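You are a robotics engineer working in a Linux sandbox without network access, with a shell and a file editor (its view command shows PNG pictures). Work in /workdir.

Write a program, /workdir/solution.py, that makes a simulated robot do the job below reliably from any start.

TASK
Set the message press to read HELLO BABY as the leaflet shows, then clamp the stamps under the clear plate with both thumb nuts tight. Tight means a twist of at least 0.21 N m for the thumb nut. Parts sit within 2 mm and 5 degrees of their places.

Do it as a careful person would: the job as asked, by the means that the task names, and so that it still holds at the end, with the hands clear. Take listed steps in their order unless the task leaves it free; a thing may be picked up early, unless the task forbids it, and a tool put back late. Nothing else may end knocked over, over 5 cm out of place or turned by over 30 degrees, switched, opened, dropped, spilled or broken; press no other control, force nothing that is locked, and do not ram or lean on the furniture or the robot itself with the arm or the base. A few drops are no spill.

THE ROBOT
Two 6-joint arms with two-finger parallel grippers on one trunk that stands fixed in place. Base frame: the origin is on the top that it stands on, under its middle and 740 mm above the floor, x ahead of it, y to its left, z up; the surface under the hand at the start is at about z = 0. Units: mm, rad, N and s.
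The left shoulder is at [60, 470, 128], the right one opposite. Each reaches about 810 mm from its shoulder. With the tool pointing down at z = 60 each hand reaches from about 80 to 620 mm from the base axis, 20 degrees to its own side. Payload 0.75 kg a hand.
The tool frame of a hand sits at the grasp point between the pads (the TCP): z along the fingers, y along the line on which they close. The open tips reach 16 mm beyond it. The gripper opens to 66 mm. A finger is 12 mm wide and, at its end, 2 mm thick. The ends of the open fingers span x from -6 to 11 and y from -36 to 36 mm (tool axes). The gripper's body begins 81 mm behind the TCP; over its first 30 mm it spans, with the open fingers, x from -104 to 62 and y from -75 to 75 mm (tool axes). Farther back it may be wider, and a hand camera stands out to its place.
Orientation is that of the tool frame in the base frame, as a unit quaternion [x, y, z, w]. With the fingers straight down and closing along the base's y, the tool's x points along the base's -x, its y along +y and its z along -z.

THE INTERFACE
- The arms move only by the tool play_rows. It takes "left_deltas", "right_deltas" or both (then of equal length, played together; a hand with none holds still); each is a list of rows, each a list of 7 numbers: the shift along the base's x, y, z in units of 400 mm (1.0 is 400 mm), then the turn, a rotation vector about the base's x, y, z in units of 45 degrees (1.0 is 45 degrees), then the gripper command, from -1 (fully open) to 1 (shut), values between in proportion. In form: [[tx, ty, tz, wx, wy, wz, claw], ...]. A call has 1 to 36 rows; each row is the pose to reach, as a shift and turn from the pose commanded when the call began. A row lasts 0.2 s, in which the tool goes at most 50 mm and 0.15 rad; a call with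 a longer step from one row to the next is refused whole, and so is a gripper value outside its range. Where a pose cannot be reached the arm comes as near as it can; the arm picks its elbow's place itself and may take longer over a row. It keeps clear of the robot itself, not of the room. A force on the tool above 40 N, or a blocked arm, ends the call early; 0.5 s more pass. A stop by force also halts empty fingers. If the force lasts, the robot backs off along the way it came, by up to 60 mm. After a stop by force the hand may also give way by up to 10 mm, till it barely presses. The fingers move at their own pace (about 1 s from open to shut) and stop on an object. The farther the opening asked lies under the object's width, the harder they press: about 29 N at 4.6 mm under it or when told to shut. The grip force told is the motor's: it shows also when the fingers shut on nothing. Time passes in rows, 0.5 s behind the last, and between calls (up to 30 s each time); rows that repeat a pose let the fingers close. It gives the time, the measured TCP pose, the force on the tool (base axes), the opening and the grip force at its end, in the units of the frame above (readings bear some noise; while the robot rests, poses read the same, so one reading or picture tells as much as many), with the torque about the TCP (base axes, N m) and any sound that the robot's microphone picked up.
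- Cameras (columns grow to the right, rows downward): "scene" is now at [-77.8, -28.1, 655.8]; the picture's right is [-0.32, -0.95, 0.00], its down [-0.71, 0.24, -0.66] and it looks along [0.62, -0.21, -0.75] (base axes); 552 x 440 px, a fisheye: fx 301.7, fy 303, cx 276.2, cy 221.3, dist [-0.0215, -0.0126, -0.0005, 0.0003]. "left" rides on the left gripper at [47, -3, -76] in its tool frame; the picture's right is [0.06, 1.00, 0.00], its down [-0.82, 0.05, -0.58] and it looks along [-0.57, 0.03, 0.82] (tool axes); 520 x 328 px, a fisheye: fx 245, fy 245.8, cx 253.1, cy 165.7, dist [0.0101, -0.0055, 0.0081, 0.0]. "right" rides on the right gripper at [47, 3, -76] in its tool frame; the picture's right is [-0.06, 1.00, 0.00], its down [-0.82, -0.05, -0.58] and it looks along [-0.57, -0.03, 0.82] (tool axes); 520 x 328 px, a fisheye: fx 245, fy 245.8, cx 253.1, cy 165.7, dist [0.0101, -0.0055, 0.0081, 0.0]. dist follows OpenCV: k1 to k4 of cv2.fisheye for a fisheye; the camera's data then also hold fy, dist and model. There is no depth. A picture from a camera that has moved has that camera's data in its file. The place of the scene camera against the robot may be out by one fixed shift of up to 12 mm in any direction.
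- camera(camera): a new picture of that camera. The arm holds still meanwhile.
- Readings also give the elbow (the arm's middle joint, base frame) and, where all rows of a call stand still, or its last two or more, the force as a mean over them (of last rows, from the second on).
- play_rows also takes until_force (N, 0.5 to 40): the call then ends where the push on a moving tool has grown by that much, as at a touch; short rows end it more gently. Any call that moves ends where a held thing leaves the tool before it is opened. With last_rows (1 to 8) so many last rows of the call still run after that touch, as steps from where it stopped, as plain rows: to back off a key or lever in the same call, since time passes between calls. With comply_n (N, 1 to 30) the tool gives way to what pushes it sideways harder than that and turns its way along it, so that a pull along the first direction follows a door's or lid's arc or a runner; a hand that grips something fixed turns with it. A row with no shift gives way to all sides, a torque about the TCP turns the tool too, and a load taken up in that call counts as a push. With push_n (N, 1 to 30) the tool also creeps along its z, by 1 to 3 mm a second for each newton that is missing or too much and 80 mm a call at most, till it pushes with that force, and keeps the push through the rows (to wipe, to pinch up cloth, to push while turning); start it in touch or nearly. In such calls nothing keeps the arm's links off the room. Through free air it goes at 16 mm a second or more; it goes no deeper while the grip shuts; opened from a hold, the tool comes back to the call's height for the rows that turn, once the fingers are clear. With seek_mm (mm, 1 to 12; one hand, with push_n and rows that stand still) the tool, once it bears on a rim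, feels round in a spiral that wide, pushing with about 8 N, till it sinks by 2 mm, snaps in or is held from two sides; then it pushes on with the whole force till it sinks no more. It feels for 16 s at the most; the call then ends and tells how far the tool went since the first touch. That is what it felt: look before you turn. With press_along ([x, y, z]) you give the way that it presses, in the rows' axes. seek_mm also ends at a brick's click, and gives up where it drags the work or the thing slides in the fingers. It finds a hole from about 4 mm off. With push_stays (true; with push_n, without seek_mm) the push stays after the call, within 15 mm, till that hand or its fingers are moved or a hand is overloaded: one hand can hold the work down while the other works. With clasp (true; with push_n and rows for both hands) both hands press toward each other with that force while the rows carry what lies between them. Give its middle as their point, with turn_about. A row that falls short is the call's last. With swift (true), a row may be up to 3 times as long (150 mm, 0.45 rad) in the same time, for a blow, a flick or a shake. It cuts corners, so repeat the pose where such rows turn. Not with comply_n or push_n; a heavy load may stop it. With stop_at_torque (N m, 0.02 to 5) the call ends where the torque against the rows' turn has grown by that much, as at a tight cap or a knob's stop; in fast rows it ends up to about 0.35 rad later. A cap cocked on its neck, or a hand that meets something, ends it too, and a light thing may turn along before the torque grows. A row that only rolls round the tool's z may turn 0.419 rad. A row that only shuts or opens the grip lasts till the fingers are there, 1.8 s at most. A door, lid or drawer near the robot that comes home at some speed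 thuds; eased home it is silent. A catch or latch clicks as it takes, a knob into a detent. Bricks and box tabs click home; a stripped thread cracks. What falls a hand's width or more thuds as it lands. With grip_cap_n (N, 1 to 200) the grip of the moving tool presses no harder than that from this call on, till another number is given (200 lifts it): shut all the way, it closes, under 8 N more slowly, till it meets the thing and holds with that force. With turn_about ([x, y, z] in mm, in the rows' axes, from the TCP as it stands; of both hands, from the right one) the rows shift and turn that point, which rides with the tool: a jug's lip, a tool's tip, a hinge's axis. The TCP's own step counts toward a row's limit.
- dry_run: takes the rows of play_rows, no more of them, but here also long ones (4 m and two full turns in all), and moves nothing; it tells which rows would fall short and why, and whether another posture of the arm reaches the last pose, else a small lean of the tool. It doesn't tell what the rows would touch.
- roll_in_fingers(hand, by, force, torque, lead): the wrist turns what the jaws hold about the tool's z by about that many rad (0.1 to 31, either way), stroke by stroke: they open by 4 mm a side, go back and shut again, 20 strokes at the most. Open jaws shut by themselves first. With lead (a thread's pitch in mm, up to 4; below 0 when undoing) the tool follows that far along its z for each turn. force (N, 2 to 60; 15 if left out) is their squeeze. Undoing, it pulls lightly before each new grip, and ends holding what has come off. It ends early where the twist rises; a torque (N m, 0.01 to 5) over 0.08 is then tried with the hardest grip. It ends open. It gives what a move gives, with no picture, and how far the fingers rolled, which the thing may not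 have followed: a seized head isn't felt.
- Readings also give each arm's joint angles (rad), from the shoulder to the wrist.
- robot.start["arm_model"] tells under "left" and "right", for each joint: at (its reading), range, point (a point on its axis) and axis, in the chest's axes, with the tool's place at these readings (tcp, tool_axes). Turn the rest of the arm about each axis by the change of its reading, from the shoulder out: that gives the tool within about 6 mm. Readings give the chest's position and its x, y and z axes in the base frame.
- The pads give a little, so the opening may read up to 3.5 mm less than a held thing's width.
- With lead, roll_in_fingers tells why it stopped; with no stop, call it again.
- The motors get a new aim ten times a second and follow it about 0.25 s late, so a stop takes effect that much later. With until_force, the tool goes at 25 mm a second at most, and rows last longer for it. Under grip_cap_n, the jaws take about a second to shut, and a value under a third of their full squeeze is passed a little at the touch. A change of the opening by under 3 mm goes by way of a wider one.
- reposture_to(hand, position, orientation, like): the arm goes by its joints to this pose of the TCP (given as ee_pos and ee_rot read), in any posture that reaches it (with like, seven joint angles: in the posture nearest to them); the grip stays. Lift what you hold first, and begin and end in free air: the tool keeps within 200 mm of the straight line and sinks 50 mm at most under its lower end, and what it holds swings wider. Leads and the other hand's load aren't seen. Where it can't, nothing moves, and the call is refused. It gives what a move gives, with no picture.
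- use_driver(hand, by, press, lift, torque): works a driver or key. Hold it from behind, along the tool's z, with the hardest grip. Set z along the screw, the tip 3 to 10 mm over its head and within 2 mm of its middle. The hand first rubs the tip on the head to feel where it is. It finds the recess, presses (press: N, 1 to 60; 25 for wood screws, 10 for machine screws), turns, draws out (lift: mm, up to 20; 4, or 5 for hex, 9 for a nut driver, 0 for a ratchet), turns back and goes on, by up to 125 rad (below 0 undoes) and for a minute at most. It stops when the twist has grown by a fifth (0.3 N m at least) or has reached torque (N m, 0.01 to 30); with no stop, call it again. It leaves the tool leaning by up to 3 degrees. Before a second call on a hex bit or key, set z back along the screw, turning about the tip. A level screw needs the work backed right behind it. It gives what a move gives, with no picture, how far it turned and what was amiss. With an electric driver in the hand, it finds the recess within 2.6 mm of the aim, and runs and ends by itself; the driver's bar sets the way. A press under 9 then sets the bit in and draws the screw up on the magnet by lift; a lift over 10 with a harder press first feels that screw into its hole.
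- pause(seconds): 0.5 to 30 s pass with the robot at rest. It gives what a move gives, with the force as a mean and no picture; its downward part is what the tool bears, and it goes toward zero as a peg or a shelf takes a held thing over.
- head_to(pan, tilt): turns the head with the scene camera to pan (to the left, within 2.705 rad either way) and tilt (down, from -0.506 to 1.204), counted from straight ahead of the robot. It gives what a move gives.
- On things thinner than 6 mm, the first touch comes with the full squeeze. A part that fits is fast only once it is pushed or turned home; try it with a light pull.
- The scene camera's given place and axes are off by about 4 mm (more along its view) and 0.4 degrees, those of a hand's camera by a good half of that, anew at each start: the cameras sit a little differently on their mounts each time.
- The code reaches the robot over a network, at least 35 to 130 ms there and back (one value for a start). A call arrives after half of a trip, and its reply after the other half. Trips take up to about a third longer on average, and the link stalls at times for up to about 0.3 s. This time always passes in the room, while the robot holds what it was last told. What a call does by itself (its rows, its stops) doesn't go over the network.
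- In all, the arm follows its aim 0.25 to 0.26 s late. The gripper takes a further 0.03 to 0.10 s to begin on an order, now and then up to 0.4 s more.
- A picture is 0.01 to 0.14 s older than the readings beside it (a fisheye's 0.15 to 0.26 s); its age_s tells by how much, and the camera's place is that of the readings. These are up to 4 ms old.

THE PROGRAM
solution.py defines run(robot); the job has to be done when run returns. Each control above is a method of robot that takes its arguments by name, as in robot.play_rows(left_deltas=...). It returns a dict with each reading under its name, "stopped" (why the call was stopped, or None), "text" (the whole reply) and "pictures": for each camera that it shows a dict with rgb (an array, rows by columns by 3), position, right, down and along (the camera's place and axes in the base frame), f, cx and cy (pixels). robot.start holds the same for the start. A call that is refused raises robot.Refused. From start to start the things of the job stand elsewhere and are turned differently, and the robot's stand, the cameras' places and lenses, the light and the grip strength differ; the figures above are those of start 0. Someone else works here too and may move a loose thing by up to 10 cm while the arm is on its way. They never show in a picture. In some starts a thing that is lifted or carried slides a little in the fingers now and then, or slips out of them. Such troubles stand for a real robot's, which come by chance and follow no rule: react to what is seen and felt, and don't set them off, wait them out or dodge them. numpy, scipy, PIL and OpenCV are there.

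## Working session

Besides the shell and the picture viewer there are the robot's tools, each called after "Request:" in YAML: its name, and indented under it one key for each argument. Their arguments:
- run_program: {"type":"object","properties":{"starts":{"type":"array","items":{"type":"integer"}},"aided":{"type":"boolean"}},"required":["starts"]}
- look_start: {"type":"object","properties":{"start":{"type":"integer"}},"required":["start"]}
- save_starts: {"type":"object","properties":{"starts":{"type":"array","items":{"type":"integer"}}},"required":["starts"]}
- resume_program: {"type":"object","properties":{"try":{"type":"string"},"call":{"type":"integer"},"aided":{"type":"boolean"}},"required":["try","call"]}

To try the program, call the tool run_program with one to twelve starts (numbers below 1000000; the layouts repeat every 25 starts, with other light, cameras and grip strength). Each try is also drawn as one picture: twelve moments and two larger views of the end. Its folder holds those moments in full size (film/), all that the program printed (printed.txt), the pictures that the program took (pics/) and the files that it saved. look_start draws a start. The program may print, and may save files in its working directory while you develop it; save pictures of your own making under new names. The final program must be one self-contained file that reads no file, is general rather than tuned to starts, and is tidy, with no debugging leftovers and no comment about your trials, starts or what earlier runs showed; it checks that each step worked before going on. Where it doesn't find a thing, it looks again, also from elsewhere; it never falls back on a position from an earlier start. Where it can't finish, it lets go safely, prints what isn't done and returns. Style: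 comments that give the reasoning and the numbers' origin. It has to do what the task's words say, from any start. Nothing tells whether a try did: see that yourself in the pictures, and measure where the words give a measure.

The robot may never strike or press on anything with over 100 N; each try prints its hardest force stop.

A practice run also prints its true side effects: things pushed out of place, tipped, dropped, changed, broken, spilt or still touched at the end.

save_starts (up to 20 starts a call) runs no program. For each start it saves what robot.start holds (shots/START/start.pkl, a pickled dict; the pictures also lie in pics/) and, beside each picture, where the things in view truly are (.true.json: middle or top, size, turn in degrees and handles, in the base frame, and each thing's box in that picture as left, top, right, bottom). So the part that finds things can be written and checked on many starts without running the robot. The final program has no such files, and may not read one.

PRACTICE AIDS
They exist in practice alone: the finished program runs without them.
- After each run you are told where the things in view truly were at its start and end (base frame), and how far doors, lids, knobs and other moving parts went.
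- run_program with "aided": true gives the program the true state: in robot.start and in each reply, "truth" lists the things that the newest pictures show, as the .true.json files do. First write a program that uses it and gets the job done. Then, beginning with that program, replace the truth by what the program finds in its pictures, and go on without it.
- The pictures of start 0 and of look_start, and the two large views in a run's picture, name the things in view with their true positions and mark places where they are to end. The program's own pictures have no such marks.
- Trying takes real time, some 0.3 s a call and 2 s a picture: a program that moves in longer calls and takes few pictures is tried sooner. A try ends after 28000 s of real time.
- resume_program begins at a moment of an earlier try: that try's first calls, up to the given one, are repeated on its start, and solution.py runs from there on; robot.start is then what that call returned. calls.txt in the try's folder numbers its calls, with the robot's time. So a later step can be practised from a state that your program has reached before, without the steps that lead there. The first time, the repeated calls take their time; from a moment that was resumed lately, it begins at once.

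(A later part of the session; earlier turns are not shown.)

```bash
cd /workdir && cat src/m_job.py
```

```text
# ------------------------------------------------------------------ the job

MESSAGE = "HELLOBABY"       # the leaflet sets it in this order, the far row first, then the plate and the nuts
ON_PLATE = 38.5             # the height of a tight nut's underside
STROKE = 2.9                # the wrist rolls 3.05 rad either way
# The twist has to reach 0.21 N m. The wrist's friction varies by 0.05 N m, so the aim lies well above that;
# weak fingers ride over the nut's lobes first, and then three tries with the lesser value have to do.
TIGHT, ENOUGH = 0.38, 0.27


class Job(Workplace):
    def sight_press(self, arm, view):
        """Where this view shows the press: for the last mm only that counts, not the arm's readings."""
        letters = [(t.placed, t.letter) for t in self.things if t.placed and t.letter]
        hiding = [b for t in self.things if t.placed and not t.letter for b in moved(t.pose, t.opaque)]
        if arm.load is not None:
            hiding += moved(view.pose @ inverse(arm.mount) @ arm.held, arm.load.opaque)
        guess = inverse(view.pose) @ self.press
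        for reaches in ((6, 2, 2), (14, 6, 2, 2)):
            fit = view.fit(press_lines(inverse(guess)[:3, 3], letters), guess, spread(reaches[0] / 2.5, 0.015), reaches,
                           others=moved(inverse(view.pose), hiding))
            note("  press", fit.quality, fit.count, to_twist(inverse(guess) @ fit.pose))  # DEV
            if fit.quality > 0.5:
                return view.pose @ fit.pose
        raise Trouble(f"the {arm.name} hand's camera does not find the press")

    def sight_load(self, arm, view):
        """Where the load lies in the fingers. Between flat pads it can only slide along them and turn on them."""
        tool, turn = view.pose @ inverse(arm.mount), np.kron(np.eye(2), arm.held[:3, :3])
        (p, quality), (slid, better) = (
            arm.load.fit(view, tool @ arm.held, turn.T @ spread((mm, 0.7, mm), (0.02, rad, 0.02)) @ turn, reaches)
            for mm, rad, reaches in ((1.2, 0.015, (5, 2, 2)), (5, 0.2, (14, 6, 2, 2))))
        held = inverse(tool) @ (slid if better > quality + 0.08 else p)
        note("  load", quality, better, to_twist(inverse(arm.held) @ held), arm.opening)  # DEV
        if max(quality, better) > 0.45:
            arm.held = held

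    def pick(self, thing, move):
        """Takes the thing up. Gives False if the last look shows that it needs another plan."""
        arm, grasp, letter, p = move.arm, move.grasp, thing.letter, thing.pose
        self.use(arm)
        self.space(arm).travel(raised(p @ grasp.tool, HOVER), move.opening)
        for _ in range(3):
            before, p = p, self.measure(thing, arm.look(), 14)
            if p is None:
                self.lose(thing, thing.pose)
                raise Trouble(f"the {thing} is no longer where it was")
            tool, off = p @ grasp.tool, to_twist(inverse(before @ grasp.tool) @ p @ grasp.tool)
            cost, opening = effort(Space(arm, self.boxes(thing)), thing.pose, grasp)
            if cost == np.inf or thing.letter != letter or np.linalg.norm(off[3:]) > 15 * DEG:
                return False
            if np.linalg.norm(off[:3]) < 4 and opening == arm.asked:
                break
            arm.go(raised(tool, HOVER), opening=opening)
        arm.go(raised(tool, 16), tool, touching=True)
        if arm.held_up > 3.5:
            raise Trouble(f"the fingers met something above the {thing}")
        arm.grip(0)
        note("gripped", thing, arm.opening, arm.held_up)  # DEV
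        if abs(arm.opening + 0.8 - grasp.width) > 2.5:
            raise Trouble(f"the fingers closed to {arm.opening} mm at the {thing}")
        arm.load, arm.held = thing, inverse(grasp.tool)
        self.sight_load(arm, arm.look())
        return True

    def let_go(self, arm):
        """Opens by little, so that the fingers stay clear of the neighbours, and draws straight up."""
        if arm.load is not None:
            arm.load.pose, arm.load = arm.pose_at(arm.reading()) @ arm.held, None
        arm.grip(min(arm.opening + 9, FULL_OPENING) if arm.asked == 0 else arm.asked)
        arm.follow([arm.q] + (arm.straight(arm.q, raised(arm.pose, 35)) or Space(arm, self.boxes()).aloft(arm.q) or [arm.q]))

    def put_down(self, arm, p):
        """Feels for the table in steps of 3 mm, about 8 N each, as its height is known only to a few mm."""
        self.space(arm).travel(raised(p @ inverse(arm.held), 20))
        self.sight_load(arm, arm.look())
        for depth in range(1, 14, 3):
            arm.go(raised(p @ inverse(arm.held), -depth), touching=True)
            note("  down", depth, arm.held_up)  # DEV
            if arm.held_up > 2.5:
                break
        arm.go(raised(arm.pose, max(arm.held_up - 1.5, 0)), touching=True)
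        self.let_go(arm)

    def insert(self, arm, seat):
        """Lowers the load into its seat (press frame), which takes it within about 1 mm.

        The soft arm lands some tenths of a mm off, anew each time, so a miss is lifted and tried again.
        """
        thing, random, offset = arm.load, np.random.default_rng(), np.zeros(3)
        self.space(arm).travel(raised(self.press @ seat @ inverse(arm.held), thing.entry + 13))
        for attempt in range(8):
            view = arm.look()
            self.sight_load(arm, view)
            goal = self.sight_press(arm, view) @ pose(offset) @ seat @ inverse(arm.held)
            # A mm of command beyond the rim presses with 2.5 N. The arm may stop 3 mm short, hence the second push.
            for height in (thing.entry - 4.2, thing.entry - 7):
                arm.go(raised(goal, height), touching=True)
                view = arm.look()
                self.sight_load(arm, view)
                there = inverse(self.sight_press(arm, view)) @ view.pose @ inverse(arm.mount) @ arm.held
                note("insert", attempt, height, to_twist(inverse(seat) @ there), arm.held_up)  # DEV
                if apply(inverse(seat) @ there, thing.feet)[:, 2].max() < thing.entry - 2.1:
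                    return arm.go(raised(goal, min(height, -0.5)), touching=True)
            miss = there[:3, 3] - seat[:3, 3]
            offset = (0.5 * (offset - miss) + random.normal(0, 0.1 * attempt, 3)) * (1, 1, 0)
            arm.go(raised(goal, thing.entry + 13))
        raise Trouble(f"the {thing} does not go into its place")

    def seated(self, thing, letter, seat, view):
        """Whether the view shows the thing in its seat, to the task's 2 mm and 5 degrees."""
        thing.pose = thing.nearest(seat)
        p = self.measure(thing, view, 8)
        read, thing.letter = thing.letter, letter
        off = None if p is None else thing.offset(seat, p)
        note("seated?", thing, read, off)  # DEV
        return p is not None and read == letter and np.abs(off[:3]).max() < 2 and np.linalg.norm(off[3:]) < 5 * DEG

    def confirm(self, things, turns=(None, 0, 130)):
        """Checks placed things from where the hand is, or with it turned so. What fails each time counts as loose."""
        for turn in turns:
            target = np.mean([thing.middle[:3, 3] for thing in things], axis=0)
            view = self.active.look() if turn is None else self.look_at(target, 90, yaws=[turn + d for d in (0, 50, -50)])
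            if view is not None:
                press = self.sight_press(self.active, view)
                things = [t for t in things if not self.seated(t, t.letter, press @ t.seat(t.placed), view)]
            if not things:
                return True
        for thing in things:
            thing.placed, thing.measured, thing.looks, self.lost = None, False, 0, thing.pose
        return False

    def recover(self):
        """After a mishap: what is still held goes onto a free spot, and the hand draws up."""
        arm = self.active
        if arm is None:
            return
        thing = arm.load
        if thing is not None and thing.placed:
            arm.load = None
        elif thing is not None:
            arm.grip(0)
            if arm.opening < 15:
                arm.load = None
                self.lose(thing, arm.pose)
        if arm.load is not None:
            space, grasp = Space(arm, self.boxes(thing)), Grasp(inverse(arm.held), arm.opening, 0)
            boxes = self.boxes(thing) + robot_boxes(self.arms)
            for stance in stances(thing):
                for _, p in free_spots(thing, boxes, stance, lambda spot: 0.004 * apart(spot, arm.pose)):
                    if effort(space, p, grasp)[0] < 20:
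                        return self.put_down(arm, p)
        self.let_go(arm)

    def bring(self, thing, move, at):
        """Carries out a move. Gives whether the thing is now seen in its place."""
        arm = move.arm
        note("MOVE", thing, thing.pose[:3, 3], move.arm.name, move.cost, move.opening, move.final, move.end[:2, 3])  # DEV
        if not self.pick(thing, move):
            return False
        if not move.final:
            self.put_down(arm, move.end)
            return False
        self.insert(arm, inverse(self.press) @ move.end)
        thing.placed = at
        if isinstance(thing, Nut):
            # The thread takes under the light push, before the fingers let go.
            arm.roll(STROKE, 0.25, touching=True, stop_at_torque=0.3)
        self.let_go(arm)
        return self.confirm([thing])

    def advance(self, kind, letter, at):
        """Brings a thing one move nearer to this place of the press. Gives it once it is there."""
        for thing in self.things:
            if thing.placed == at:
                return thing
        seat, things = self.press @ kind.seat(at), self.provide(kind, letter)
        if not things:
            raise Unfinished(f"no {kind.__name__.lower()} {letter or ''} was found")
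        for thing in things:
            # It may have dropped into its place, and a nut there must not be pulled at.
            if thing.letter == letter and np.abs(thing.offset(seat, thing.pose) / (4, 4, 3, 0.1, 0.1, 0.1)).max() < 1:
                thing.placed = at
                if self.confirm([thing], (0, 130)):
                    return thing
        move, thing = min(((plan(t, seat, self.arms, self.boxes(t), self.active), t) for t in things),
                          key=lambda found: found[0].cost)
        if move.cost == np.inf:
            self.lose(thing, thing.pose)
            raise Trouble(f"the fingers find no room at the {thing}")
        try:
            return self.bring(thing, move, at) and thing
        except Trouble:
            thing.failed[move.arm.name, id(move.grasp)] += 1
            raise

    def persist(self, step, tries, failure):
        """Repeats a step till it gives a result, with the hand set free after each mishap."""
        for _ in range(tries):
            checkpoint(self)  # DEV
            try:
                if result := step():
                    return result
            except (Trouble, self.robot.Refused) as trouble:
                print(trouble)
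                note("TROUBLE", trouble)  # DEV
                with contextlib.suppress(Trouble, self.robot.Refused):
                    self.recover()
        raise Unfinished(failure)

    def set_part(self, kind, letter, at):
        return self.persist(functools.partial(self.advance, kind, letter, at), 14,
                            f"the {kind.__name__.lower()} {letter or ''} is not in its place")

    def set_message(self):
        stamps = [self.set_part(Stamp, letter, at) for letter, at in zip(MESSAGE, POCKETS)]
        return self.confirm(stamps, (0, 180, 90))

    def wound_back(self, arm, p):
        """Of the eight grasps of a nut at p, the one that leaves the wrist the longest stroke."""
        tools = [p @ grasp.tool for grasp in Nut.grasps if not grasp.drawback]
        reached = [(arm.link.hand * q[5], tool) for tool in tools if (q := arm.joints_for(tool)) is not None]
        if not reached:
            raise Trouble(f"the {arm.name} arm does not reach the nut")
        return min(reached, key=lambda found: found[0])[1]

    def grip_nut(self, arm, nut):
        """Takes the nut on its stud from just above it. Gives how high it still stands over the plate."""
        view = arm.look()
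        press, p = self.sight_press(arm, view), self.measure(nut, view, 8)
        there = None if p is None else inverse(press) @ p
        if there is None or apart(there, flat(*nut.placed)) > 2.5:
            self.confirm([nut], (0, 130))
            raise Trouble("the nut is not seen on its stud")
        tool = self.wound_back(arm, press @ flat(*there[:3, 3], yaw_of(there)))
        arm.go(raised(tool, 16), tool, touching=True)
        arm.grip(0)
        note("regrip", there[:3, 3], tilt_of(there) / DEG, yaw_of(there) / DEG % 45, arm.opening, arm.rolled, arm.held_up)  # DEV
        if abs(arm.opening - 26) > 3:
            raise Trouble(f"the fingers closed to {arm.opening} mm at the nut")
        return there[2, 3] - ON_PLATE

    def turn_nut(self, arm, gap):
        """One stroke. Gives the greatest twist that the nut has withstood in it.

        The thread advances 1 mm a turn, and the gap may be overrated by 1.5 mm; from there on the wrist goes in steps.
        Once the nut bears, its twist grows by 0.8 N m a radian.
        """
        gripped, most = arm.opening, 0.0
        if gap > 1.6:
            arm.roll(min(arm.rolled + (gap - 1.5) * math.tau, STROKE), 0.25, touching=True, stop_at_torque=0.3)
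            arm.idle.append(arm.twist)
        while arm.rolled < STROKE - 0.05 and most < TIGHT and (most < 0.12 or arm.opening < gripped + 0.9):
            arm.roll(min(arm.rolled + (0.4 if most < 0.12 and gap > -1 else 0.1), STROKE), 0.1, touching=True)
            twist = arm.twist - np.median(arm.idle)
            note("  twist", arm.rolled, arm.twist, twist, arm.opening)  # DEV
            if twist < 0.1 and most < 0.2:
                arm.idle.append(arm.twist)
            most = max(most, twist)
        return most

    def tighten(self, at):
        """Turns the nut on this stud till it is tight. Gives the twist that it withstands."""
        nut, twists = self.set_part(Nut, None, at), []
        arm = min(self.arms, key=lambda a: apart(nut.pose, pose(a.shoulder)))
        self.use(arm)
        self.space(arm).travel(raised(self.wound_back(arm, self.press @ flat(*at, nut.pose[2, 3])), HOVER), 44)
        for _ in range(16):
            gap = self.grip_nut(arm, nut)
            # Should the stroke be stopped, the next one goes in small steps.
            bore, nut.bears = nut.bears, True
            twists.append(self.turn_nut(arm, -1 if bore else gap))
            nut.bears = twists[-1] > 0.2
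            arm.grip(44)
            arm.go(raised(arm.pose, HOVER))
            if twists[-1] > TIGHT or sum(twist > ENOUGH for twist in twists) >= 3:
                return max(twists)
            arm.roll(-2.55, 0.4)
        raise Trouble("the nut does not get tight")

    def work(self):
        self.persist(self.prepare, 3, "the table could not be made out")
        self.persist(self.set_message, 3, "the message does not read right")
        self.set_part(Plate, None, (0, 0))
        # One nut may ease the other, so each is tried a second time.
        for at in STUDS + STUDS[::-1]:
            twist = self.persist(functools.partial(self.tighten, at), 4, "a nut is not tight")
            print(f"the nut at y = {at[1]} withstands {twist:.2f} N m")

    def leave(self):
        """Lets go of what is still held, and parks the hands."""
        if self.active is not None and self.active.load is not None:
            self.recover()
        self.use(None)
```

```bash
cd /workdir && rm -f resume.txt; cat devrun.py; cat src/a_geom.py src/b_view.py
```

```text
"""dev: logging wrappers; the lines marked DEV in src are dropped from the final file"""
import os; os.environ['OMP_NUM_THREADS']=os.environ['OPENBLAS_NUM_THREADS']='1'
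import sys,pickle,traceback,time,numpy as np
np.set_printoptions(linewidth=220,suppress=True,precision=2)
class Log:
    def __init__(s,robot): s._r=robot; s.start=robot.start; s.Refused=robot.Refused; s.log=[('start',{},robot.start)]; s.views=[]; s.t=0
    def __getattr__(s,n):
        f=getattr(s._r,n)
        def g(**k):
            r=f(**k); s.log.append((n,k,r)); s.t=r.get('t',s.t); return r
        return g
def install(G,robot):
    R=Log(robot);out=open('notes.txt','w')
    def note(*a):
        a=[x*[1,1,1,1e3,1e3,1e3] if isinstance(x,np.ndarray) and x.shape==(6,) and np.abs(x[3:]).max()<1.6 else round(float(x),2) if isinstance(x,(float,np.floating)) else x for x in a]
        print('[c%d v%d t%d]'%(len(R.log)-1,len(R.views)-1,R.t),*a,file=out,flush=True)
    G['note']=note
    look=G['Arm'].look
    def look2(s):
        v=look(s);R.views.append(dict(call=len(R.log)-1,arm=s.name,pose=v.pose,mount=s.mount,opening=s.opening,q=s.q,base=s.base,errors=s.errors));return v
    G['Arm'].look=look2
    def save(job=None):
        pickle.dump(R.log,open('log.pkl','wb'));pickle.dump(dict(views=R.views,press=getattr(job,'press',None),fixed=getattr(job,'fixed',None),**getattr(R,'extra_',{}) if 'extra_' in R.__dict__ else {}),open('views.pkl','wb'))
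    return R,note,save

# checkpoints: the Job's state at a call, for resume_program (/workdir/resume.txt: "RUN call")
def _dump(job):
    def arm(a): return {k:v for k,v in a.__dict__.items() if k not in('robot','link','load')}|dict(load=job.things.index(a.load) if a.load in job.things else None)
    import collections
    d={k:v for k,v in job.__dict__.items() if k not in('robot','arms','things','active','prepare')}
    for k,v in d.items():
        if isinstance(v,list) and any(x is t for x in v for t in job.things): d[k]=('things',[job.things.index(x) for x in v])
    return dict(job=d,arms=[arm(a)|dict(reply={k:v for k,v in a.reply.items() if k!='pictures'}) for a in job.arms],things=[(type(t).__name__,dict(t.__dict__)|dict(failed=collections.Counter())) for t in job.things],active=None if job.active is None else job.arms.index(job.active))
def checkpointer(G,R):
    C={}
    def checkpoint(job):
        C[len(R.log)-1+R.first]=pickle.loads(pickle.dumps(_dump(job)));pickle.dump(dict(C=C,start=R.origin),open('check.pkl','wb'));G['note']('checkpoint',len(R.log)-1+R.first)
    G['checkpoint']=checkpoint
def load(G,R,run,call):
    D=pickle.load(open(f'/workdir/runs/{run}/check.pkl','rb'));d=D['C'][call];R.start=D['start'];R.origin=D['start'];R.first=call
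    job=G['Job'](R);job.things=[]
    for n,st in d['things']:
        t=G[n].__new__(G[n]);t.__dict__.update(st);job.things.append(t)
    job.__dict__.update({k:[job.things[i] for i in v[1]] if isinstance(v,tuple) and v[0]=='things' else v for k,v in d['job'].items()})
    for a,st in zip(job.arms,d['arms']):
        a.__dict__.update(st);a.load=None if a.load is None else job.things[a.load]
    job.active=None if d['active'] is None else job.arms[d['active']]
    return job
def restore(G,R):
    R.first=0;R.origin=R.start;checkpointer(G,R)
    if R.start.get('t',0)==0 and 'arm_model' in R.start and len(R.start.get('pictures',{}))==3: return None
    run,call=open('/workdir/resume.txt').read().split();job=load(G,R,run,int(call));R.log[0]=('start',{},R.origin);return job
import collections
import contextlib
import functools
import itertools
import math

import cv2
import numpy as np
from scipy import ndimage

DEG = math.pi / 180
UP = np.array([0.0, 0.0, 1.0])


class Trouble(Exception):
    """A step did not work; the message tells what was seen or felt."""


class Unfinished(Exception):
    """The job cannot go on."""


# ------------------------------------------------------------------ poses (4 x 4, mm and rad)

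def rot(vector):
    return cv2.Rodrigues(np.asarray(vector, float))[0]


def rotvec(matrix):
    return cv2.Rodrigues(np.ascontiguousarray(matrix[:3, :3]))[0].ravel()


def pose(place=(0, 0, 0), axes=np.eye(3)):
    result = np.eye(4)
    result[:3, :3], result[:3, 3] = axes, place
    return result


def flat(x, y, z=0.0, yaw=0.0):
    return pose((x, y, z), rot((0, 0, yaw)))


def inverse(p):
    return pose(-p[:3, :3].T @ p[:3, 3], p[:3, :3].T)


def apply(p, points):
    return np.asarray(points, float) @ p[:3, :3].T + p[:3, 3]


def from_twist(twist):
    return pose(twist[:3], rot(twist[3:]))


def to_twist(p):
    return np.r_[p[:3, 3], rotvec(p)]


def hand_down(yaw=0.0):
    """The tool's axes with the fingers straight down."""
    return pose(axes=rot((0, 0, yaw)) @ rot((0, math.pi, 0)))


def raised(p, height):
    return pose((0, 0, height)) @ p


def yaw_of(p):
    return math.atan2(p[1, 0], p[0, 0])


def tilt_of(p):
    return math.acos(np.clip(p[2, 2], -1, 1))


def apart(a, b):
    """Distance on the table between two poses."""
    return float(np.hypot(*(a[:2, 3] - b[:2, 3])))


def wrap(angle):
    return (angle + math.pi) % (2 * math.pi) - math.pi


def unit(vectors):
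    return vectors / (np.linalg.norm(vectors, axis=-1, keepdims=True) + 1e-12)


def spread(mm, rad):
    """Information matrix of a pose that is known to these standard deviations."""
    return np.diag(1 / np.r_[np.broadcast_to(mm, 3), np.broadcast_to(rad, 3)] ** 2)


def box(p, low, high):
    """A box in the frame p, as the pose of its middle and its half sizes."""
    low, high = np.asarray(low, float), np.asarray(high, float)
    return p @ pose((low + high) / 2), (high - low) / 2


def moved(p, boxes):
    return [(p @ middle, half) for middle, half in boxes]


def corners(boxes):
    signs = np.array(list(itertools.product((1, -1), repeat=3)))
    return np.vstack([apply(middle, signs * half) for middle, half in boxes])


def column(p, radius, low, high):
    """An upright cylinder, as the four boxes of an octagon."""
    return [box(p @ flat(0, 0, 0, k * 45 * DEG), (-radius, -0.41 * radius, low), (radius, 0.41 * radius, high))
            for k in range(4)]


def clearance(points, boxes):
    """Least distance of the points from the boxes; below zero inside one."""
    if not boxes:
        return np.inf
    middles, halves = map(np.array, zip(*boxes))
    beyond = np.abs(middles[:, :3, :3].swapaxes(1, 2) @ (np.ascontiguousarray(points.T) - middles[:, :3, 3:]))
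    beyond -= halves[..., None]
    deepest = beyond.max(axis=1).min()
    return float(deepest if deepest < 0 else np.sqrt((np.maximum(beyond, 0) ** 2).sum(axis=1).min()))


def hidden(points, boxes):
    """Which points (camera frame) lie behind one of the boxes."""
    result = np.zeros(len(points), bool)
    for middle, half in boxes:
        eye = -middle[:3, 3] @ middle[:3, :3]
        rays = points @ middle[:3, :3] + 1e-9
        # The box is shrunk a little so that it does not hide its own outline.
        a, b = (0.15 - half - eye) / rays, (half - 0.15 - eye) / rays
        enter, leave = np.minimum(a, b).max(axis=1), np.maximum(a, b).min(axis=1)
        result |= (enter < leave) & (enter < 1) & (leave > 0)
    return result


# ------------------------------------------------------------------ pictures and outline fitting

STEP, INK, TEAL, PINK, DARK, CLEAR = range(6)      # what a picture shows across a line of a model


def lines(path, kind, pitch, margin=1.5, closed=False):
    """Samples (place, direction, kind) along a polyline; blur rounds corners, so they are left out."""
    path = np.asarray(path, float)
    samples = []
    for a, b in zip(path, np.roll(path, -1, axis=0) if closed else path[1:]):
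        length = np.linalg.norm(b - a)
        inner = max(length - 2 * margin, 0.0)
        count = int(inner / pitch) + 1
        for s in (np.arange(count) + 0.5) / count * inner + (length - inner) / 2:
            samples.append(np.r_[a + (b - a) * s / length, (b - a) / length, kind])
    return np.array(samples)


def rectangle(half_x, half_y, z, kind, pitch, margin=1.5, at=(0, 0)):
    path = [(at[0] + sx * half_x, at[1] + sy * half_y, z) for sx, sy in ((1, 1), (-1, 1), (-1, -1), (1, -1))]
    return lines(path, kind, pitch, margin, closed=True)


def circle(radius, z, kind, count, at=(0, 0)):
    a = np.arange(count) * 2 * math.pi / count
    c, s, zero = np.cos(a), np.sin(a), np.zeros(count)
    return np.c_[at[0] + radius * c, at[1] + radius * s, zero + z, -s, c, zero, zero + kind]


def placed(p, samples):
    return np.c_[apply(p, samples[:, :3]), samples[:, 3:6] @ p[:3, :3].T, samples[:, 6]]


class View:
    """A picture with its lens, the camera's pose, and a mask of what the fingers cover."""

    def __init__(self, picture):
        self.focal = np.array([picture["f"], picture.get("fy", picture["f"])])
        self.centre = np.array([picture["cx"], picture["cy"]])
        self.bend = np.asarray(picture.get("dist", np.zeros(4)), float)
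        axes = np.array([picture["right"], picture["down"], picture["along"]], float).T
        u, _, vt = np.linalg.svd(axes)
        self.pose = pose(picture["position"], u @ vt)
        self.rgb = np.asarray(picture["rgb"], np.float32)
        red, green, blue = np.moveaxis(self.rgb, 2, 0)
        self.grey = self.rgb.mean(axis=2)
        self.layers = np.dstack([self.grey, red - green, blue - green])
        self.size = np.array(self.grey.shape[::-1])
        # The fisheye leaves the corners of the picture black.
        black = ndimage.binary_opening(self.rgb.max(axis=2) < 14, iterations=2)
        self.covered = ndimage.binary_dilation(black, iterations=4)

    def _bent(self, angle):
        return angle * (1 + sum(k * angle ** (2 * i + 2) for i, k in enumerate(self.bend)))

    def project(self, points):
        """Pixels of points in the camera's frame."""
        radius = np.hypot(points[..., 0], points[..., 1]) + 1e-9
        angle = np.minimum(np.arctan2(radius, points[..., 2]), 1.5)
        return points[..., :2] * (self._bent(angle) / radius)[..., None] * self.focal + self.centre

    def pixels(self, points):
        """Pixels of points in the base frame."""
        return self.project(apply(inverse(self.pose), points))

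    def rays(self, pixels):
        plane = (np.asarray(pixels, float) - self.centre) / self.focal
        bent = np.linalg.norm(plane, axis=-1) + 1e-9
        angle = bent
        for _ in range(5):
            angle = angle * bent / self._bent(angle)
        return np.concatenate([plane * (np.sin(angle) / bent)[..., None], np.cos(angle)[..., None]], axis=-1)

    def on_level(self, pixels, height):
        """Where the pixels' rays meet a level plane."""
        rays = self.rays(pixels) @ self.pose[:3, :3].T
        return self.pose[:3, 3] + rays * ((height - self.pose[2, 3]) / np.minimum(rays[..., 2], -1e-3))[..., None]

    def sample(self, image, pixels):
        grid = pixels.astype(np.float32).reshape(-1, pixels.shape[-2], 2)
        values = cv2.remap(image, grid, None, cv2.INTER_LINEAR, borderMode=cv2.BORDER_REPLICATE)
        return values.reshape(pixels.shape[:-1] + image.shape[2:])

    def shows(self, pixels):
        inside = np.all((pixels > 2) & (pixels < self.size - 3), axis=-1)
        columns, rows = np.moveaxis(np.clip(np.round(pixels), 0, self.size - 1).astype(int), -1, 0)
        return inside & ~self.covered[rows, columns]

    def answers(self, samples, reach):
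        """How strongly the picture shows each sample's (camera frame) line, at offsets across it."""
        points, directions, kind = samples[:, :3], samples[:, 3:6], samples[:, 6]
        at = self.project(points)
        along = unit(self.project(points + 0.3 * directions) - at)
        normal = np.c_[along[:, 1], -along[:, 0]]       # to the left, where a signed outline has its inside
        offsets = np.arange(-reach - 4, reach + 4.1, 0.5)
        track = at[:, None] + normal[:, None] * offsets[None, :, None]
        profile = sum(self.sample(self.layers, track + side * along[:, None]) for side in (-1, 0, 1)) / 3
        slope = ndimage.gaussian_filter1d(profile, 1.3 + reach / 10, axis=1, order=1) * 2
        answer = np.sqrt(slope[..., 0] ** 2 + 2 * (slope[..., 1:] ** 2).sum(axis=2))
        answer[kind == TEAL] = -2 * slope[kind == TEAL, :, 1]
        answer[kind == PINK] = slope[kind == PINK, :, 1]
        answer[kind == DARK] = -slope[kind == DARK, :, 0]
        if np.any(kind == CLEAR):
            # The clear plate takes about 4 % of the red from what lies under it; far stronger steps are not its edge.
            tint = profile[kind == CLEAR, :, 1] / (profile[kind == CLEAR, :, 0] + 8)
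            faint = -1000 * ndimage.gaussian_filter1d(tint, 1.8 + reach / 10, axis=1, order=1)
            answer[kind == CLEAR] = faint * (ndimage.maximum_filter1d(np.abs(faint), 11, axis=1) < 22)
        if np.any(kind == INK):
            # An ink stroke is 1.7 mm wide: the filter is matched to its width in this picture.
            width = 1.7 * self.focal[0] / np.linalg.norm(points[kind == INK], axis=1).mean()
            sigma = max(0.9, 0.35 * width)
            bend = ndimage.gaussian_filter1d(profile[kind == INK, :, 0], 2 * sigma, axis=1, order=2)
            answer[kind == INK] = 4 * sigma * bend
        return at, normal, offsets[7:-7], answer[:, 7:-7]

    def slopes(self, p, local, normal):
        """How far each point moves along its normal, in pixels, per mm and rad of the model's pose."""
        points = apply(p, local)
        at = self.project(points)
        slope = np.stack([np.einsum("ij,ij->i", self.project(points + 0.05 * axis) - at, normal) / 0.05
                          for axis in p[:3, :3].T], axis=1)
        return np.c_[slope, np.cross(local, slope)]

    def fit(self, samples, guess, prior, reaches=(6, 2, 2), own=(), others=(), start=None):
        """Moves a model (its pose in the camera's frame) till its lines lie on the picture's.

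        prior is the information on the guess; own (model frame) and others (camera frame) are boxes
        that may hide lines. Each reach is how many pixels are searched across the lines in one round.
        """
        p, result = guess if start is None else start, Fit(guess, np.zeros((6, 6)), 0.0, 0)
        for reach in reaches:
            points = apply(p, samples[:, :3])
            seen = samples[self.shows(self.project(points)) & ~hidden(points, moved(p, own) + list(others))]
            if len(seen) < 6:
                break
            at, normal, offsets, answer = self.answers(placed(p, seen), reach)
            jacobian, off = self.slopes(p, seen[:, :3], normal), to_twist(inverse(guess) @ p)
            if reach > 3:
                p = p @ from_twist(best_step(answer, offsets, jacobian, prior, off))
                continue
            shift, weight = nearest_peaks(answer, offsets)
            step = np.zeros(6)
            for _ in range(5):
                # Cauchy weights; neighbouring samples err alike, so each counts as good to 0.7 pixel.
                miss = shift - jacobian @ step
                trust = weight / (1 + (miss / (0.25 * reach)) ** 2) / 0.7 ** 2
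                information = jacobian.T @ (jacobian * trust[:, None])
                step += np.linalg.solve(information + prior, jacobian.T @ (trust * miss) - prior @ (off + step))
            p = p @ from_twist(step)
            result = Fit(p, information, float(np.mean(weight * np.exp(-0.5 * (miss / 0.8) ** 2))), len(seen))
        return result


def best_step(answer, offsets, jacobian, prior, off):
    """Random search for the step that most lines favour together, so that no single one traps the fit."""
    merit = np.clip(answer, -3, 30)
    merit = np.pad(merit / (np.abs(merit) + 8), ((0, 0), (1, 1)))
    # Steps are drawn from the prior, narrowed so that the lines stay within the offsets searched.
    width = np.linalg.inv(prior + jacobian.T @ jacobian / len(jacobian) * (2.5 / offsets[-1]) ** 2)
    middle, random, best = np.zeros(6), np.random.default_rng(0), (-np.inf, None)
    for _ in range(5):
        steps = middle + random.standard_normal((800, 6)) @ np.linalg.cholesky(width).T
        steps[0] = middle if best[1] is None else best[1]
        places = np.clip(np.round((steps @ jacobian.T - offsets[0]) * 2).astype(int) + 1, 0, merit.shape[1] - 1)
        scores = merit[np.arange(len(merit)), places].sum(axis=1)
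        scores -= 0.5 * np.einsum("ij,jk,ik->i", steps + off, prior, steps + off)
        top = steps[np.argsort(-scores)[:20]]
        best, middle = (scores.max(), top[0]), top[:5].mean(axis=0)
        width = 0.2 * width + 0.8 * np.cov(top.T)
    return best[1]


def nearest_peaks(answer, offsets):
    """The offset of the likeliest line for each sample, and a weight (zero: none found)."""
    peaks = (answer[:, 1:-1] >= answer[:, :-2]) & (answer[:, 1:-1] > answer[:, 2:])
    merit = peaks * np.sqrt(np.clip(answer[:, 1:-1], 0, 25)) * np.exp(-0.5 * (offsets[1:-1] / (0.6 * offsets[-1])) ** 2)
    best, rows = merit.argmax(axis=1) + 1, np.arange(len(answer))
    before, top, after = answer[rows, best - 1], answer[rows, best], answer[rows, best + 1]
    shift = offsets[best] + np.clip(0.25 * (before - after) / (before - 2 * top + after - 1e-9), -0.5, 0.5)
    # The grain gives slopes of about 1 grey level a pixel; from 6 on an edge counts in full.
    return shift, np.clip((top - 1.2) / 5, 0, 1) * (merit.max(axis=1) > 0)


class Fit:
    """A fitted pose, its information matrix, the share of lines that agree, and how many were in view."""

    def __init__(self, p, information, quality, count):
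        self.pose, self.information, self.quality, self.count = p, information, quality, count
```

```bash
cd /workdir && cat src/c_models.py src/d_kin.py src/e_arm.py
```

```text
# ------------------------------------------------------------------ the things, in mm
# All sizes were measured in close pictures from the hand cameras.

# A fingertip ends 16.6 mm beyond the TCP and its middle lies 3.3 mm toward the camera.
TIPS = np.array([3.3, 0.0, 16.6])


def finger_lines(opening):
    """The three straight outlines of each finger that the hand's camera sees (tool frame)."""
    outlines = (((7.3, 0.05, 16.6), (1.7, 0.05, 16.6), 1.2), ((-5.7, 1.2, 4.8), (-17.8, 4.6, -28.8), 3),
                ((15.4, 17.3, -18.6), (10.2, 6.9, 6.6), 2.3))
    samples = []
    for side in (1, -1):
        for a, b, pitch in outlines:
            ends = (np.array([a, b]) + (0, opening / 2, 0)) * (1, side, 1)
            samples.append(lines(ends[::side], DARK, pitch, margin=0))
    return np.vstack(samples)


def finger_slice(opening, side, back):
    """Corners of a finger's cross-section so far behind its tip."""
    half, inner, outer = 4.9 + 0.36 * back, opening / 2 + 0.1 * back, opening / 2 + 2.8 + 0.41 * back
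    narrow = 4.9 + 0.21 * back
    return np.array([(TIPS[0] + x, side * y, TIPS[2] - back)
                     for x, y in ((-half, inner), (half, inner), (narrow, outer), (-narrow, outer))])


@functools.cache
def hand_points(opening):
    """Points all over the fingers, the gripper's cross-shaped body, its camera and the wrist (tool frame)."""
    slices = [finger_slice(opening, side, back) for side in (1, -1) for back in (0, 4, 8, 13, 20, 30, 45, 65)]
    fingers = np.vstack(slices + [(s + np.roll(s, 1, axis=0)) / 2 for s in slices])
    body = [(x, y, z) for xs, ys, zs in (((-30, 0, 30), range(-75, 76, 15), (-81, -111)),
                                         (np.linspace(-104, 62, 11), (-25, 0, 25), (-81, -111)),
                                         ((35, 62), (-22, 0, 22), (-68,)),
                                         ((-35, 0, 35), (-35, 0, 35), (-145, -180, -215)))
            for x in xs for y in ys for z in zs]
    return np.vstack([fingers, body])


# A stamp's frame lies under its foot; x is the letter's up and y its left.
HEAD = box(np.eye(4), (-12.85, -10.75, 5), (12.85, 10.75, 22))
FOOT = box(np.eye(4), (-9, -6.5, 0), (9, 6.5, 5))
FACE = 22.0

# Each letter's strokes, as (right, up) from the middle of the face.
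LETTERS = {
    "A": [[(-6.2, -8.3), (0, 8.3), (6.2, -8.3)], [(-4.2, -3.1), (4.2, -3.1)]],
    "B": [[(-5.2, 0), (2.3, 0), (4.7, 2.2), (4.7, 6.1), (2.3, 8.3), (-5.2, 8.3), (-5.2, -8.3), (2.6, -8.3),
           (5.7, -6), (5.7, -2.3), (2.3, 0)]],
    "E": [[(5.2, 8.3), (-5.2, 8.3), (-5.2, -8.3), (5.2, -8.3)], [(-5.2, 0), (3.1, 0)]],
    "F": [[(5.2, 8.3), (-5.2, 8.3), (-5.2, -8.3)], [(-5.2, 0), (3.1, 0)]],
    "H": [[(-5.2, 8.3), (-5.2, -8.3)], [(5.2, 8.3), (5.2, -8.3)], [(-5.2, 0), (5.2, 0)]],
    "L": [[(-5.2, 8.3), (-5.2, -8.3), (5.2, -8.3)]],
    "O": [[(-2.6, 8.3), (2.6, 8.3), (5.7, 5), (5.7, -5), (2.6, -8.3), (-2.6, -8.3), (-5.7, -5), (-5.7, 5),
           (-2.6, 8.3)]],
    "R": [[(-5.2, -8.3), (-5.2, 8.3), (2.6, 8.3), (5.2, 6.1), (5.2, 2.4), (2.6, 0.2), (-5.2, 0.2)],
          [(-0.3, 0.2), (5.3, -8.3)]],
    "V": [[(-6.2, 8.3), (0, -8.3), (6.2, 8.3)]],
    "Y": [[(-5.7, 8.3), (0, 0), (5.7, 8.3)], [(0, 0), (0, -8.3)]],
}


def strokes(letter):
    """A letter's strokes in the stamp's frame; they print 3 % smaller than drawn above."""
    return [np.array([(0.967 * up, -0.972 * right, FACE) for right, up in stroke]) for stroke in LETTERS.get(letter, ())]


def edges(block, pitch):
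    middle, (x, y, z) = block
    uprights = [lines([(a * x, b * y, -z), (a * x, b * y, z)], STEP, pitch, 2) for a in (1, -1) for b in (1, -1)]
    return placed(middle, np.vstack([rectangle(x, y, side * z, STEP, pitch, 2) for side in (1, -1)] + uprights))


@functools.cache
def stamp_lines(letter, foot=False):
    """The head's edges and the letter's strokes; the foot shows only on a stamp that has tipped over."""
    parts = [edges(HEAD, 2.5)] + [lines(stroke, INK, 1.5, 1.3) for stroke in strokes(letter)]
    return np.vstack(parts + [edges(FOOT, 2)[edges(FOOT, 2)[:, 2] < 4.9]] * foot)


# The press's frame lies on the table under its middle, with x away from the robot.
DECK, SEAT = 22.0, 11.0         # heights of the deck, and of a seated stamp's lowest point
POCKETS = [(21.95, (2 - i) * 25.57) for i in range(5)] + [(-21.95, (1.5 - i) * 25.57) for i in range(4)]


def press_lines(eye, letters=()):
    """The deck, its brackets, the (pocket, letter)s set so far and the other pockets, seen from eye (press frame)."""
    samples = [rectangle(43.95, 100, DECK, STEP, 5, 4)]
    for at, letter in letters:
        face = stamp_lines(letter)[stamp_lines(letter)[:, 2] > FACE - 0.1]
        samples.append(placed(flat(*at, SEAT), face[::2]))
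    for at in sorted(set(POCKETS) - dict(letters).keys()):
        ledge = rectangle(10.9, 9.3, DECK - 7.9, DARK, 4.5, 2, at)
        rays = eye - ledge[:, :3]
        hiding = (rays[:, 0] * ledge[:, 4] - rays[:, 1] * ledge[:, 3]) / rays[:, 2] * 7.9
        samples += [rectangle(13.2, 11.4, DECK, DARK, 4.5, 3, at), ledge[hiding < 1.4]]
    bracket = np.array([(44.5, 76), (54.95, 76), (54.95, 112), (24, 112), (24, 100.5)])
    for signs in itertools.product((1, -1), repeat=2):
        samples.append(lines(np.c_[bracket * signs, np.full(5, DECK - 1.9)], STEP, 5, 2))
    return np.vstack(samples)


def facing(samples, eye):
    """Which samples of a level outline lie on its side toward the eye."""
    rays = eye - samples[:, :3]
    return rays[:, 0] * samples[:, 4] > rays[:, 1] * samples[:, 3]


# The plate's frame lies under its middle, with y along it as on the press.
STUDS = [(0, 84), (0, -84)]
KNOB = box(np.eye(4), (-12, -12, 19), (12, 12, 35))
SHEET = box(np.eye(4), (-39, -99, 0), (39, 99, 5))


def plate_lines(eye, dark=False):
    """The outlines of sheet and knob. Flat on the table the sheet looks dark; elsewhere only its tint shows."""
    knob = circle(14, 31.3, TEAL, 28), circle(13.4, 18.7, TEAL, 28)
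    sheet = [rectangle(39.2, 99, 1, STEP, 5, 8) if dark else rectangle(40, 100.3, z, CLEAR, 5, 8) for z in (4.7, 0.3)]
    return np.vstack([ring[facing(ring, eye) == near] for rings in (sheet, knob) for near, ring in enumerate(rings)])


# A nut is a disc with eight lobes, one of them along x, on a narrower hub.
def nut_lines(eye):
    def ring(z, kind):
        angles = (np.arange(8)[:, None] * 45 + (-15, -7, 0, 7, 15)).ravel() * DEG + np.array([[0], [0.01]])
        radii = 13.25 + 1.1 * np.abs(np.cos(4 * angles))
        at, ahead = np.stack([radii * np.cos(angles), radii * np.sin(angles), np.full(angles.shape, z)], axis=-1)
        return np.c_[at, unit(ahead - at), np.full(len(at), kind)]

    near = facing(ring(15, PINK), eye)
    return np.vstack([ring(15, PINK)[~near], ring(15, STEP)[near], ring(5, PINK)[near], circle(3.14, 15, DARK, 12)])


def press_boxes(p):
    """The base plate, the deck in its brackets, and the two studs on their posts."""
    posts = [box(p @ flat(*at), (-r, -r, 0), (r, r, top)) for at in STUDS for r, top in ((9, 33), (3, 49))]
    return [box(p, (-64, -122, 0), (64, 122, 8)), box(p, (-55, -112, 0), (55, 112, 20)),
            box(p, (-44, -100, 0), (44, 100, DECK))] + posts


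def leaflet_box(p, depth, margin=0):
    """The leaflet is 420 mm wide and leans back by 193 mm over 265 mm; p lies on its lower edge."""
    return box(p @ pose(axes=rot((0, math.atan2(193, 265), 0))), (0, -210 - margin, 0), (depth, 210 + margin, 328))


# The robot's own parts: the mast leans back from its collar and flange; an arm's base has a housing behind it.
FLANGE = column(flat(0, 0), 40, 0, 60) + column(flat(0, 0), 52, 0, 30)
MAST = FLANGE + column(pose((0, 0, 70), rot((0, -0.3, 0))), 29, -20, 450)


def base_boxes(shoulder):
    p = flat(*shoulder[:2])
    return column(p, 78, 0, 175) + column(p, 105, 0, 20) + [box(p, (-200, -55, 0), (0, 55, 75))]

# ------------------------------------------------------------------ an arm's geometry

JOINTS = [0, 1, 3, 4, 5, 6]     # the readings list seven joints, of which the third is fixed


class Linkage:
    """Waist, shoulder, elbow and a roll-pitch-roll wrist, with the sizes of the robot's arm model."""

    def __init__(self, model, chest):
        points = np.array(model["point"])[JOINTS] + chest
        self.limits = np.array(model["range"])[JOINTS]
        self.hand = float(np.sign(model["axis"][0][2]))
        self.shoulder = points[1]
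        reach = points[2] - points[1]
        self.upper = np.linalg.norm(reach)
        self.crank = math.atan2((reach @ rot((0, 0, self.hand * model["at"][0])))[0], reach[2]) - model["at"][1]
        self.fore = np.linalg.norm(points[4] - points[2])
        self.tool = np.linalg.norm(np.array(model["tcp"]) + chest - points[4])

    def frames(self, q):
        """The frames behind the waist, shoulder, elbow, forearm roll and wrist, and the tool's."""
        s = self.hand
        steps = (pose(self.shoulder, rot((0, 0, s * q[0]))), pose(axes=rot((0, q[1], 0))),
                 pose(self.upper * np.array([math.sin(self.crank), 0, math.cos(self.crank)]), rot((0, q[2], 0))),
                 flat(0, 0, self.fore, s * q[3]), pose(axes=rot((0, q[4], 0))), flat(0, 0, self.tool, s * q[5]))
        return list(itertools.accumulate(steps, np.matmul))

    def forward(self, q):
        return self.frames(q)[-1]

    def jacobian(self, q):
        frames = self.frames(q)
        axes = np.array([f[:3, 1] if i in (1, 2, 4) else self.hand * f[:3, 2] for i, f in enumerate(frames)])
        return np.c_[np.cross(axes, frames[-1][:3, 3] - np.array([f[:3, 3] for f in frames])), axes].T

    def backward(self, p):
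        """Joint angles with the elbow up, or None beyond the arm's length."""
        x, y, z = p[:3, 3] - self.tool * p[:3, 2] - self.shoulder
        waist, out = math.atan2(y, x), math.hypot(x, y)
        length = math.hypot(out, z)
        cosine = (length ** 2 - self.upper ** 2 - self.fore ** 2) / (2 * self.upper * self.fore)
        if abs(cosine) >= 1:
            return None
        bend = math.acos(cosine)
        lift = math.atan2(out, z) - math.atan2(self.fore * math.sin(bend), self.upper + self.fore * cosine)
        wrist = (rot((0, 0, waist)) @ rot((0, lift + bend, 0))).T @ p[:3, :3]
        return np.array([self.hand * waist, lift - self.crank, bend + self.crank,
                         self.hand * math.atan2(wrist[1, 2], wrist[0, 2]), math.acos(np.clip(wrist[2, 2], -1, 1)),
                         self.hand * math.atan2(wrist[2, 1], -wrist[2, 0])])

    def loads(self, q):
        """Measures of the weight's lever on the upper arm, the forearm and the hand."""
        frames = self.frames(q)
        lever = np.cross(frames[-1][:3, 2], UP)
        return np.array([math.sin(q[1] + self.crank), math.sin(q[1] + q[2]),
                         -self.hand * lever @ frames[3][:3, 2], -lever @ frames[4][:3, 1]])



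# ------------------------------------------------------------------ moving a soft arm

FULL_OPENING = 66.0
ROW_MM, ROW_RAD = 42.0, 0.125       # a full step; the robot takes 50 mm and 0.15 rad a row
READING_ERROR = 1.3e-3              # the joints are read in steps of 1.5 mrad


class Arm:
    """One arm with its camera. Poses are where the tool truly is, as far as the camera has shown."""

    def __init__(self, robot, name):
        self.robot, self.name = robot, name
        self.link = Linkage(robot.start["arm_model"][name], np.array(robot.start["chest position"]))
        self.reply = robot.start
        self.q = self.reading()
        # A joint moves only once its aim leads it by this much (rad); the first guess is refined on the way.
        self.friction = np.array([4.2, 10.0, 8.5, 3.0, 3.0, 4.0]) * 1e-3
        self.way = np.zeros(6)
        self.doubt = np.array([np.full(6, 0.005 ** 2), np.zeros(6), (0.2 * self.friction) ** 2])
        self.aim = self.aim_for(self.q, self.way)
        self.asked, self.touching = FULL_OPENING, False
        self.load, self.held = None, None       # what the fingers hold, and its pose in the tool's frame
        self.idle = [0.13]                      # twists read while the wrist rolled freely, in N m
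        self.errors = np.zeros(10)
        self.base = np.eye(4)           # the robot's base frame on the scene camera's map
        self.mount = inverse(self.link.forward(self.q)) @ View(robot.start["pictures"][name]).pose

    def reading(self):
        return np.array(self.reply[self.name + "_joint angles"])[JOINTS]

    @property
    def opening(self):
        return self.reply[self.name + "_grip_width"]

    @property
    def pose(self):
        return self.pose_at(self.q)

    @property
    def held_up(self):
        """How far the hand stays above where it was sent, in mm."""
        return self.pose_at(self.reading())[2, 3] - self.pose[2, 3]

    @property
    def rolled(self):
        return self.link.hand * self.q[5]

    @property
    def twist(self):
        """The torque against a clockwise roll, the wrist's own friction included."""
        return self.reply[self.name + "_moment"][2]

    @property
    def shoulder(self):
        return apply(self.base, self.link.shoulder)

    def bend(self, q):
        """True minus read joint angles: six offsets, and four gives that grow with the load."""
        (upper, fore, twist, hand), errors = self.link.loads(q), self.errors
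        return errors[:6] + (0, errors[6] * upper + errors[7] * fore, errors[8] * (fore - 1), errors[9] * twist,
                             errors[9] * hand, 0)

    def pose_at(self, q):
        return self.base @ self.link.forward(q + self.bend(q))

    def takes(self, q, margin):
        """Whether q keeps a margin from the joints' limits, and from a straight elbow or wrist."""
        inside = np.all((q > self.link.limits[:, 0] + margin) & (q < self.link.limits[:, 1] - margin))
        return inside and q[2] - self.link.crank > 0.16 + 2 * margin and q[4] > 0.1 + 2 * margin and abs(q[3]) < 1.7

    def joints_for(self, p, margin=0.06):
        """The readings that put the tool at p, or None."""
        q = self.link.backward(inverse(self.base) @ p)
        if q is None:
            return None
        q = q - self.bend(q)
        return q if self.takes(q, margin) else None

    def aim_for(self, q, way):
        """The command that holds the joints at q: against their sag, and against the friction of their last way."""
        upper, fore, twist, hand = self.link.loads(q)
        sag = np.array([0, 15 * upper + 7.5 * fore, 11 * fore, 8 * twist, 10 * hand, 0]) * 1e-3
        return self.link.forward(q - sag + self.friction * way)

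    def straight(self, start, p):
        """Joint path along a straight line of the tool, or None."""
        first = self.pose_at(start)
        shift, turn = p[:3, 3] - first[:3, 3], rotvec(p[:3, :3] @ first[:3, :3].T)
        count = 1 + int(max(np.linalg.norm(shift) / 15, np.linalg.norm(turn) / 0.1))
        path = [start]
        for share in np.arange(1, count + 1) / count:
            q = self.joints_for(pose(first[:3, 3] + share * shift, rot(share * turn) @ first[:3, :3]), 0.02)
            if q is None or np.abs(q - path[-1]).max() > 0.6:
                return None
            path.append(q)
        return path[1:]

    def go(self, *poses, **options):
        """Moves in straight lines through the poses."""
        path = [self.q]
        for p in poses:
            part = self.straight(path[-1], p)
            if part is None:
                raise Trouble(f"the {self.name} arm does not reach {np.round(p[:3, 3])}")
            path += part
        self.follow(path, **options)

    def follow(self, path, pace=1.0, **options):
        """Moves along a joint path, easing in and out so that the joints do not swing past its end."""
        frames = [self.link.forward(q) for q in path]
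        steps = [to_twist(inverse(a) @ b) for a, b in zip(frames, frames[1:])]
        length = np.cumsum([0] + [1e-6 + max(np.linalg.norm(s[:3]) / ROW_MM, np.linalg.norm(s[3:]) / ROW_RAD)
                                  for s in steps])
        marks, step = [length[-1]], 0.06
        while marks[-1] > step:
            marks.append(marks[-1] - step)
            step = min(2.2 * step, pace, 0.3 + 0.5 * marks[-1])
        self.play([np.array([np.interp(mark, length, joint) for joint in np.transpose(path)]) for mark in marks[::-1]],
                  **options)

    def roll(self, angle, step, **options):
        """Rolls the wrist alone to this angle, counted clockwise from above, by up to step a row."""
        goal = np.r_[self.q[:5], self.link.hand * angle]
        self.play(np.linspace(self.q, goal, 2 + int(abs(angle - self.rolled) / step))[1:], rest=2, **options)

    def rows(self, aims):
        return {self.name + "_deltas": [[*map(float, (a[:3, 3] - self.aim[:3, 3]) / 400),
                                         *map(float, rotvec(a[:3, :3] @ self.aim[:3, :3].T) / (45 * DEG)),
                                         1 - 2 * self.asked / FULL_OPENING] for a in aims]}

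    def may_follow(self, path):
        """Whether the robot, which keeps clear of itself by its own measure, would follow this joint path."""
        aims = [self.aim_for(q, 0) for q in path[::-1][::1 + len(path) // 30][::-1]]
        return "fall short" not in self.robot.dry_run(**self.rows(aims))["text"]

    def play(self, path, opening=None, touching=False, rest=1, **options):
        """Plays one row for each joint vector. With touching, the hand may be held back by what it meets."""
        self.asked = self.asked if opening is None else opening
        before, way_before, q, aims = self.q, self.way, self.q, [self.aim]
        for after in path:
            self.way = np.where(np.abs(after - q) > 2e-4, np.sign(after - q), self.way)
            q, last = after, aims[-1]
            step = to_twist(inverse(last) @ self.aim_for(q, self.way))
            most = 0.147 if np.abs(step[:5]).max() > 1e-6 else 0.415        # a pure roll may be faster
            parts = 1 + int(max(np.linalg.norm(step[:3]) / 49, np.linalg.norm(step[3:]) / most))
            aims += [last @ from_twist(step * (i + 1) / parts) for i in range(parts)]
        aims = aims[1:] + aims[-1:] * rest
        for first in range(0, len(aims), 36):
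            self.reply = self.robot.play_rows(**self.rows(aims[first:first + 36]), **options)
            self.aim = aims[first:first + 36][-1]
            if self.reply["stopped"] or "out of reach" in self.reply["text"]:
                self.lose_track()
                raise Trouble(f"the {self.name} arm was stopped: {self.reply['stopped'] or 'out of reach'}")
        self.touching = touching
        if touching:
            self.q = q
        else:
            self.settle(q, self.way - way_before, np.linalg.norm(q - before))

    def settle(self, planned, turned, travel):
        """A Kalman filter for each joint weighs plan against reading, and learns the friction from reversals."""
        place, both, friction = self.doubt
        place = place + 2 * turned * both + turned ** 2 * friction + 0.0004 ** 2 + (0.006 * min(travel, 1)) ** 2
        both = both + turned * friction
        surprise, total = self.reading() - planned, place + READING_ERROR ** 2
        self.q = self.reading() + np.clip((place / total - 1) * surprise, -0.0025, 0.0025)
        self.friction = np.clip(self.friction - both / total * np.clip(surprise, -0.006, 0.006), 1e-3, 0.02)
        self.doubt = np.array([place - place ** 2 / total, both - place * both / total,
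                               friction - both ** 2 / total + 0.0001 ** 2])
        self.aim = self.aim_for(self.q, self.way)

    def lose_track(self):
        """After a stop or one of the robot's own routines, the command lies near the readings."""
        self.q, self.way = self.reading(), np.zeros(6)
        self.aim = self.aim_for(self.q, self.way)
        self.doubt[:2] = ((0.02 ** 2,), (0,))

    def grip(self, opening, **options):
        """Moves only the fingers; such a row lasts till they are there."""
        self.asked = opening
        row = [0.0] * 6 + [1 - 2 * opening / FULL_OPENING]
        self.reply = self.robot.play_rows(**{self.name + "_deltas": [row, row]}, **options)

    def look(self):
        """A picture of the hand's camera, placed by the joints and with the fingers masked."""
        view = View(self.robot.camera(camera=self.name)["pictures"][self.name])
        view.pose = self.pose_at(self.reading() if self.touching else self.q) @ self.mount
        self.mask_fingers(view, self.opening)
        return view

    def mask_fingers(self, view, opening):
        mask = np.zeros(view.grey.shape, np.uint8)
        for side in (1, -1):
            points = np.vstack([finger_slice(opening, side, back) for back in range(0, 60, 6)])
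            outline = view.project(apply(inverse(self.mount), points))
            cv2.fillConvexPoly(mask, cv2.convexHull(outline.round().astype(np.int32)), 1)
        view.covered = view.covered | (cv2.dilate(mask, np.ones((7, 7), np.uint8)) > 0)
```

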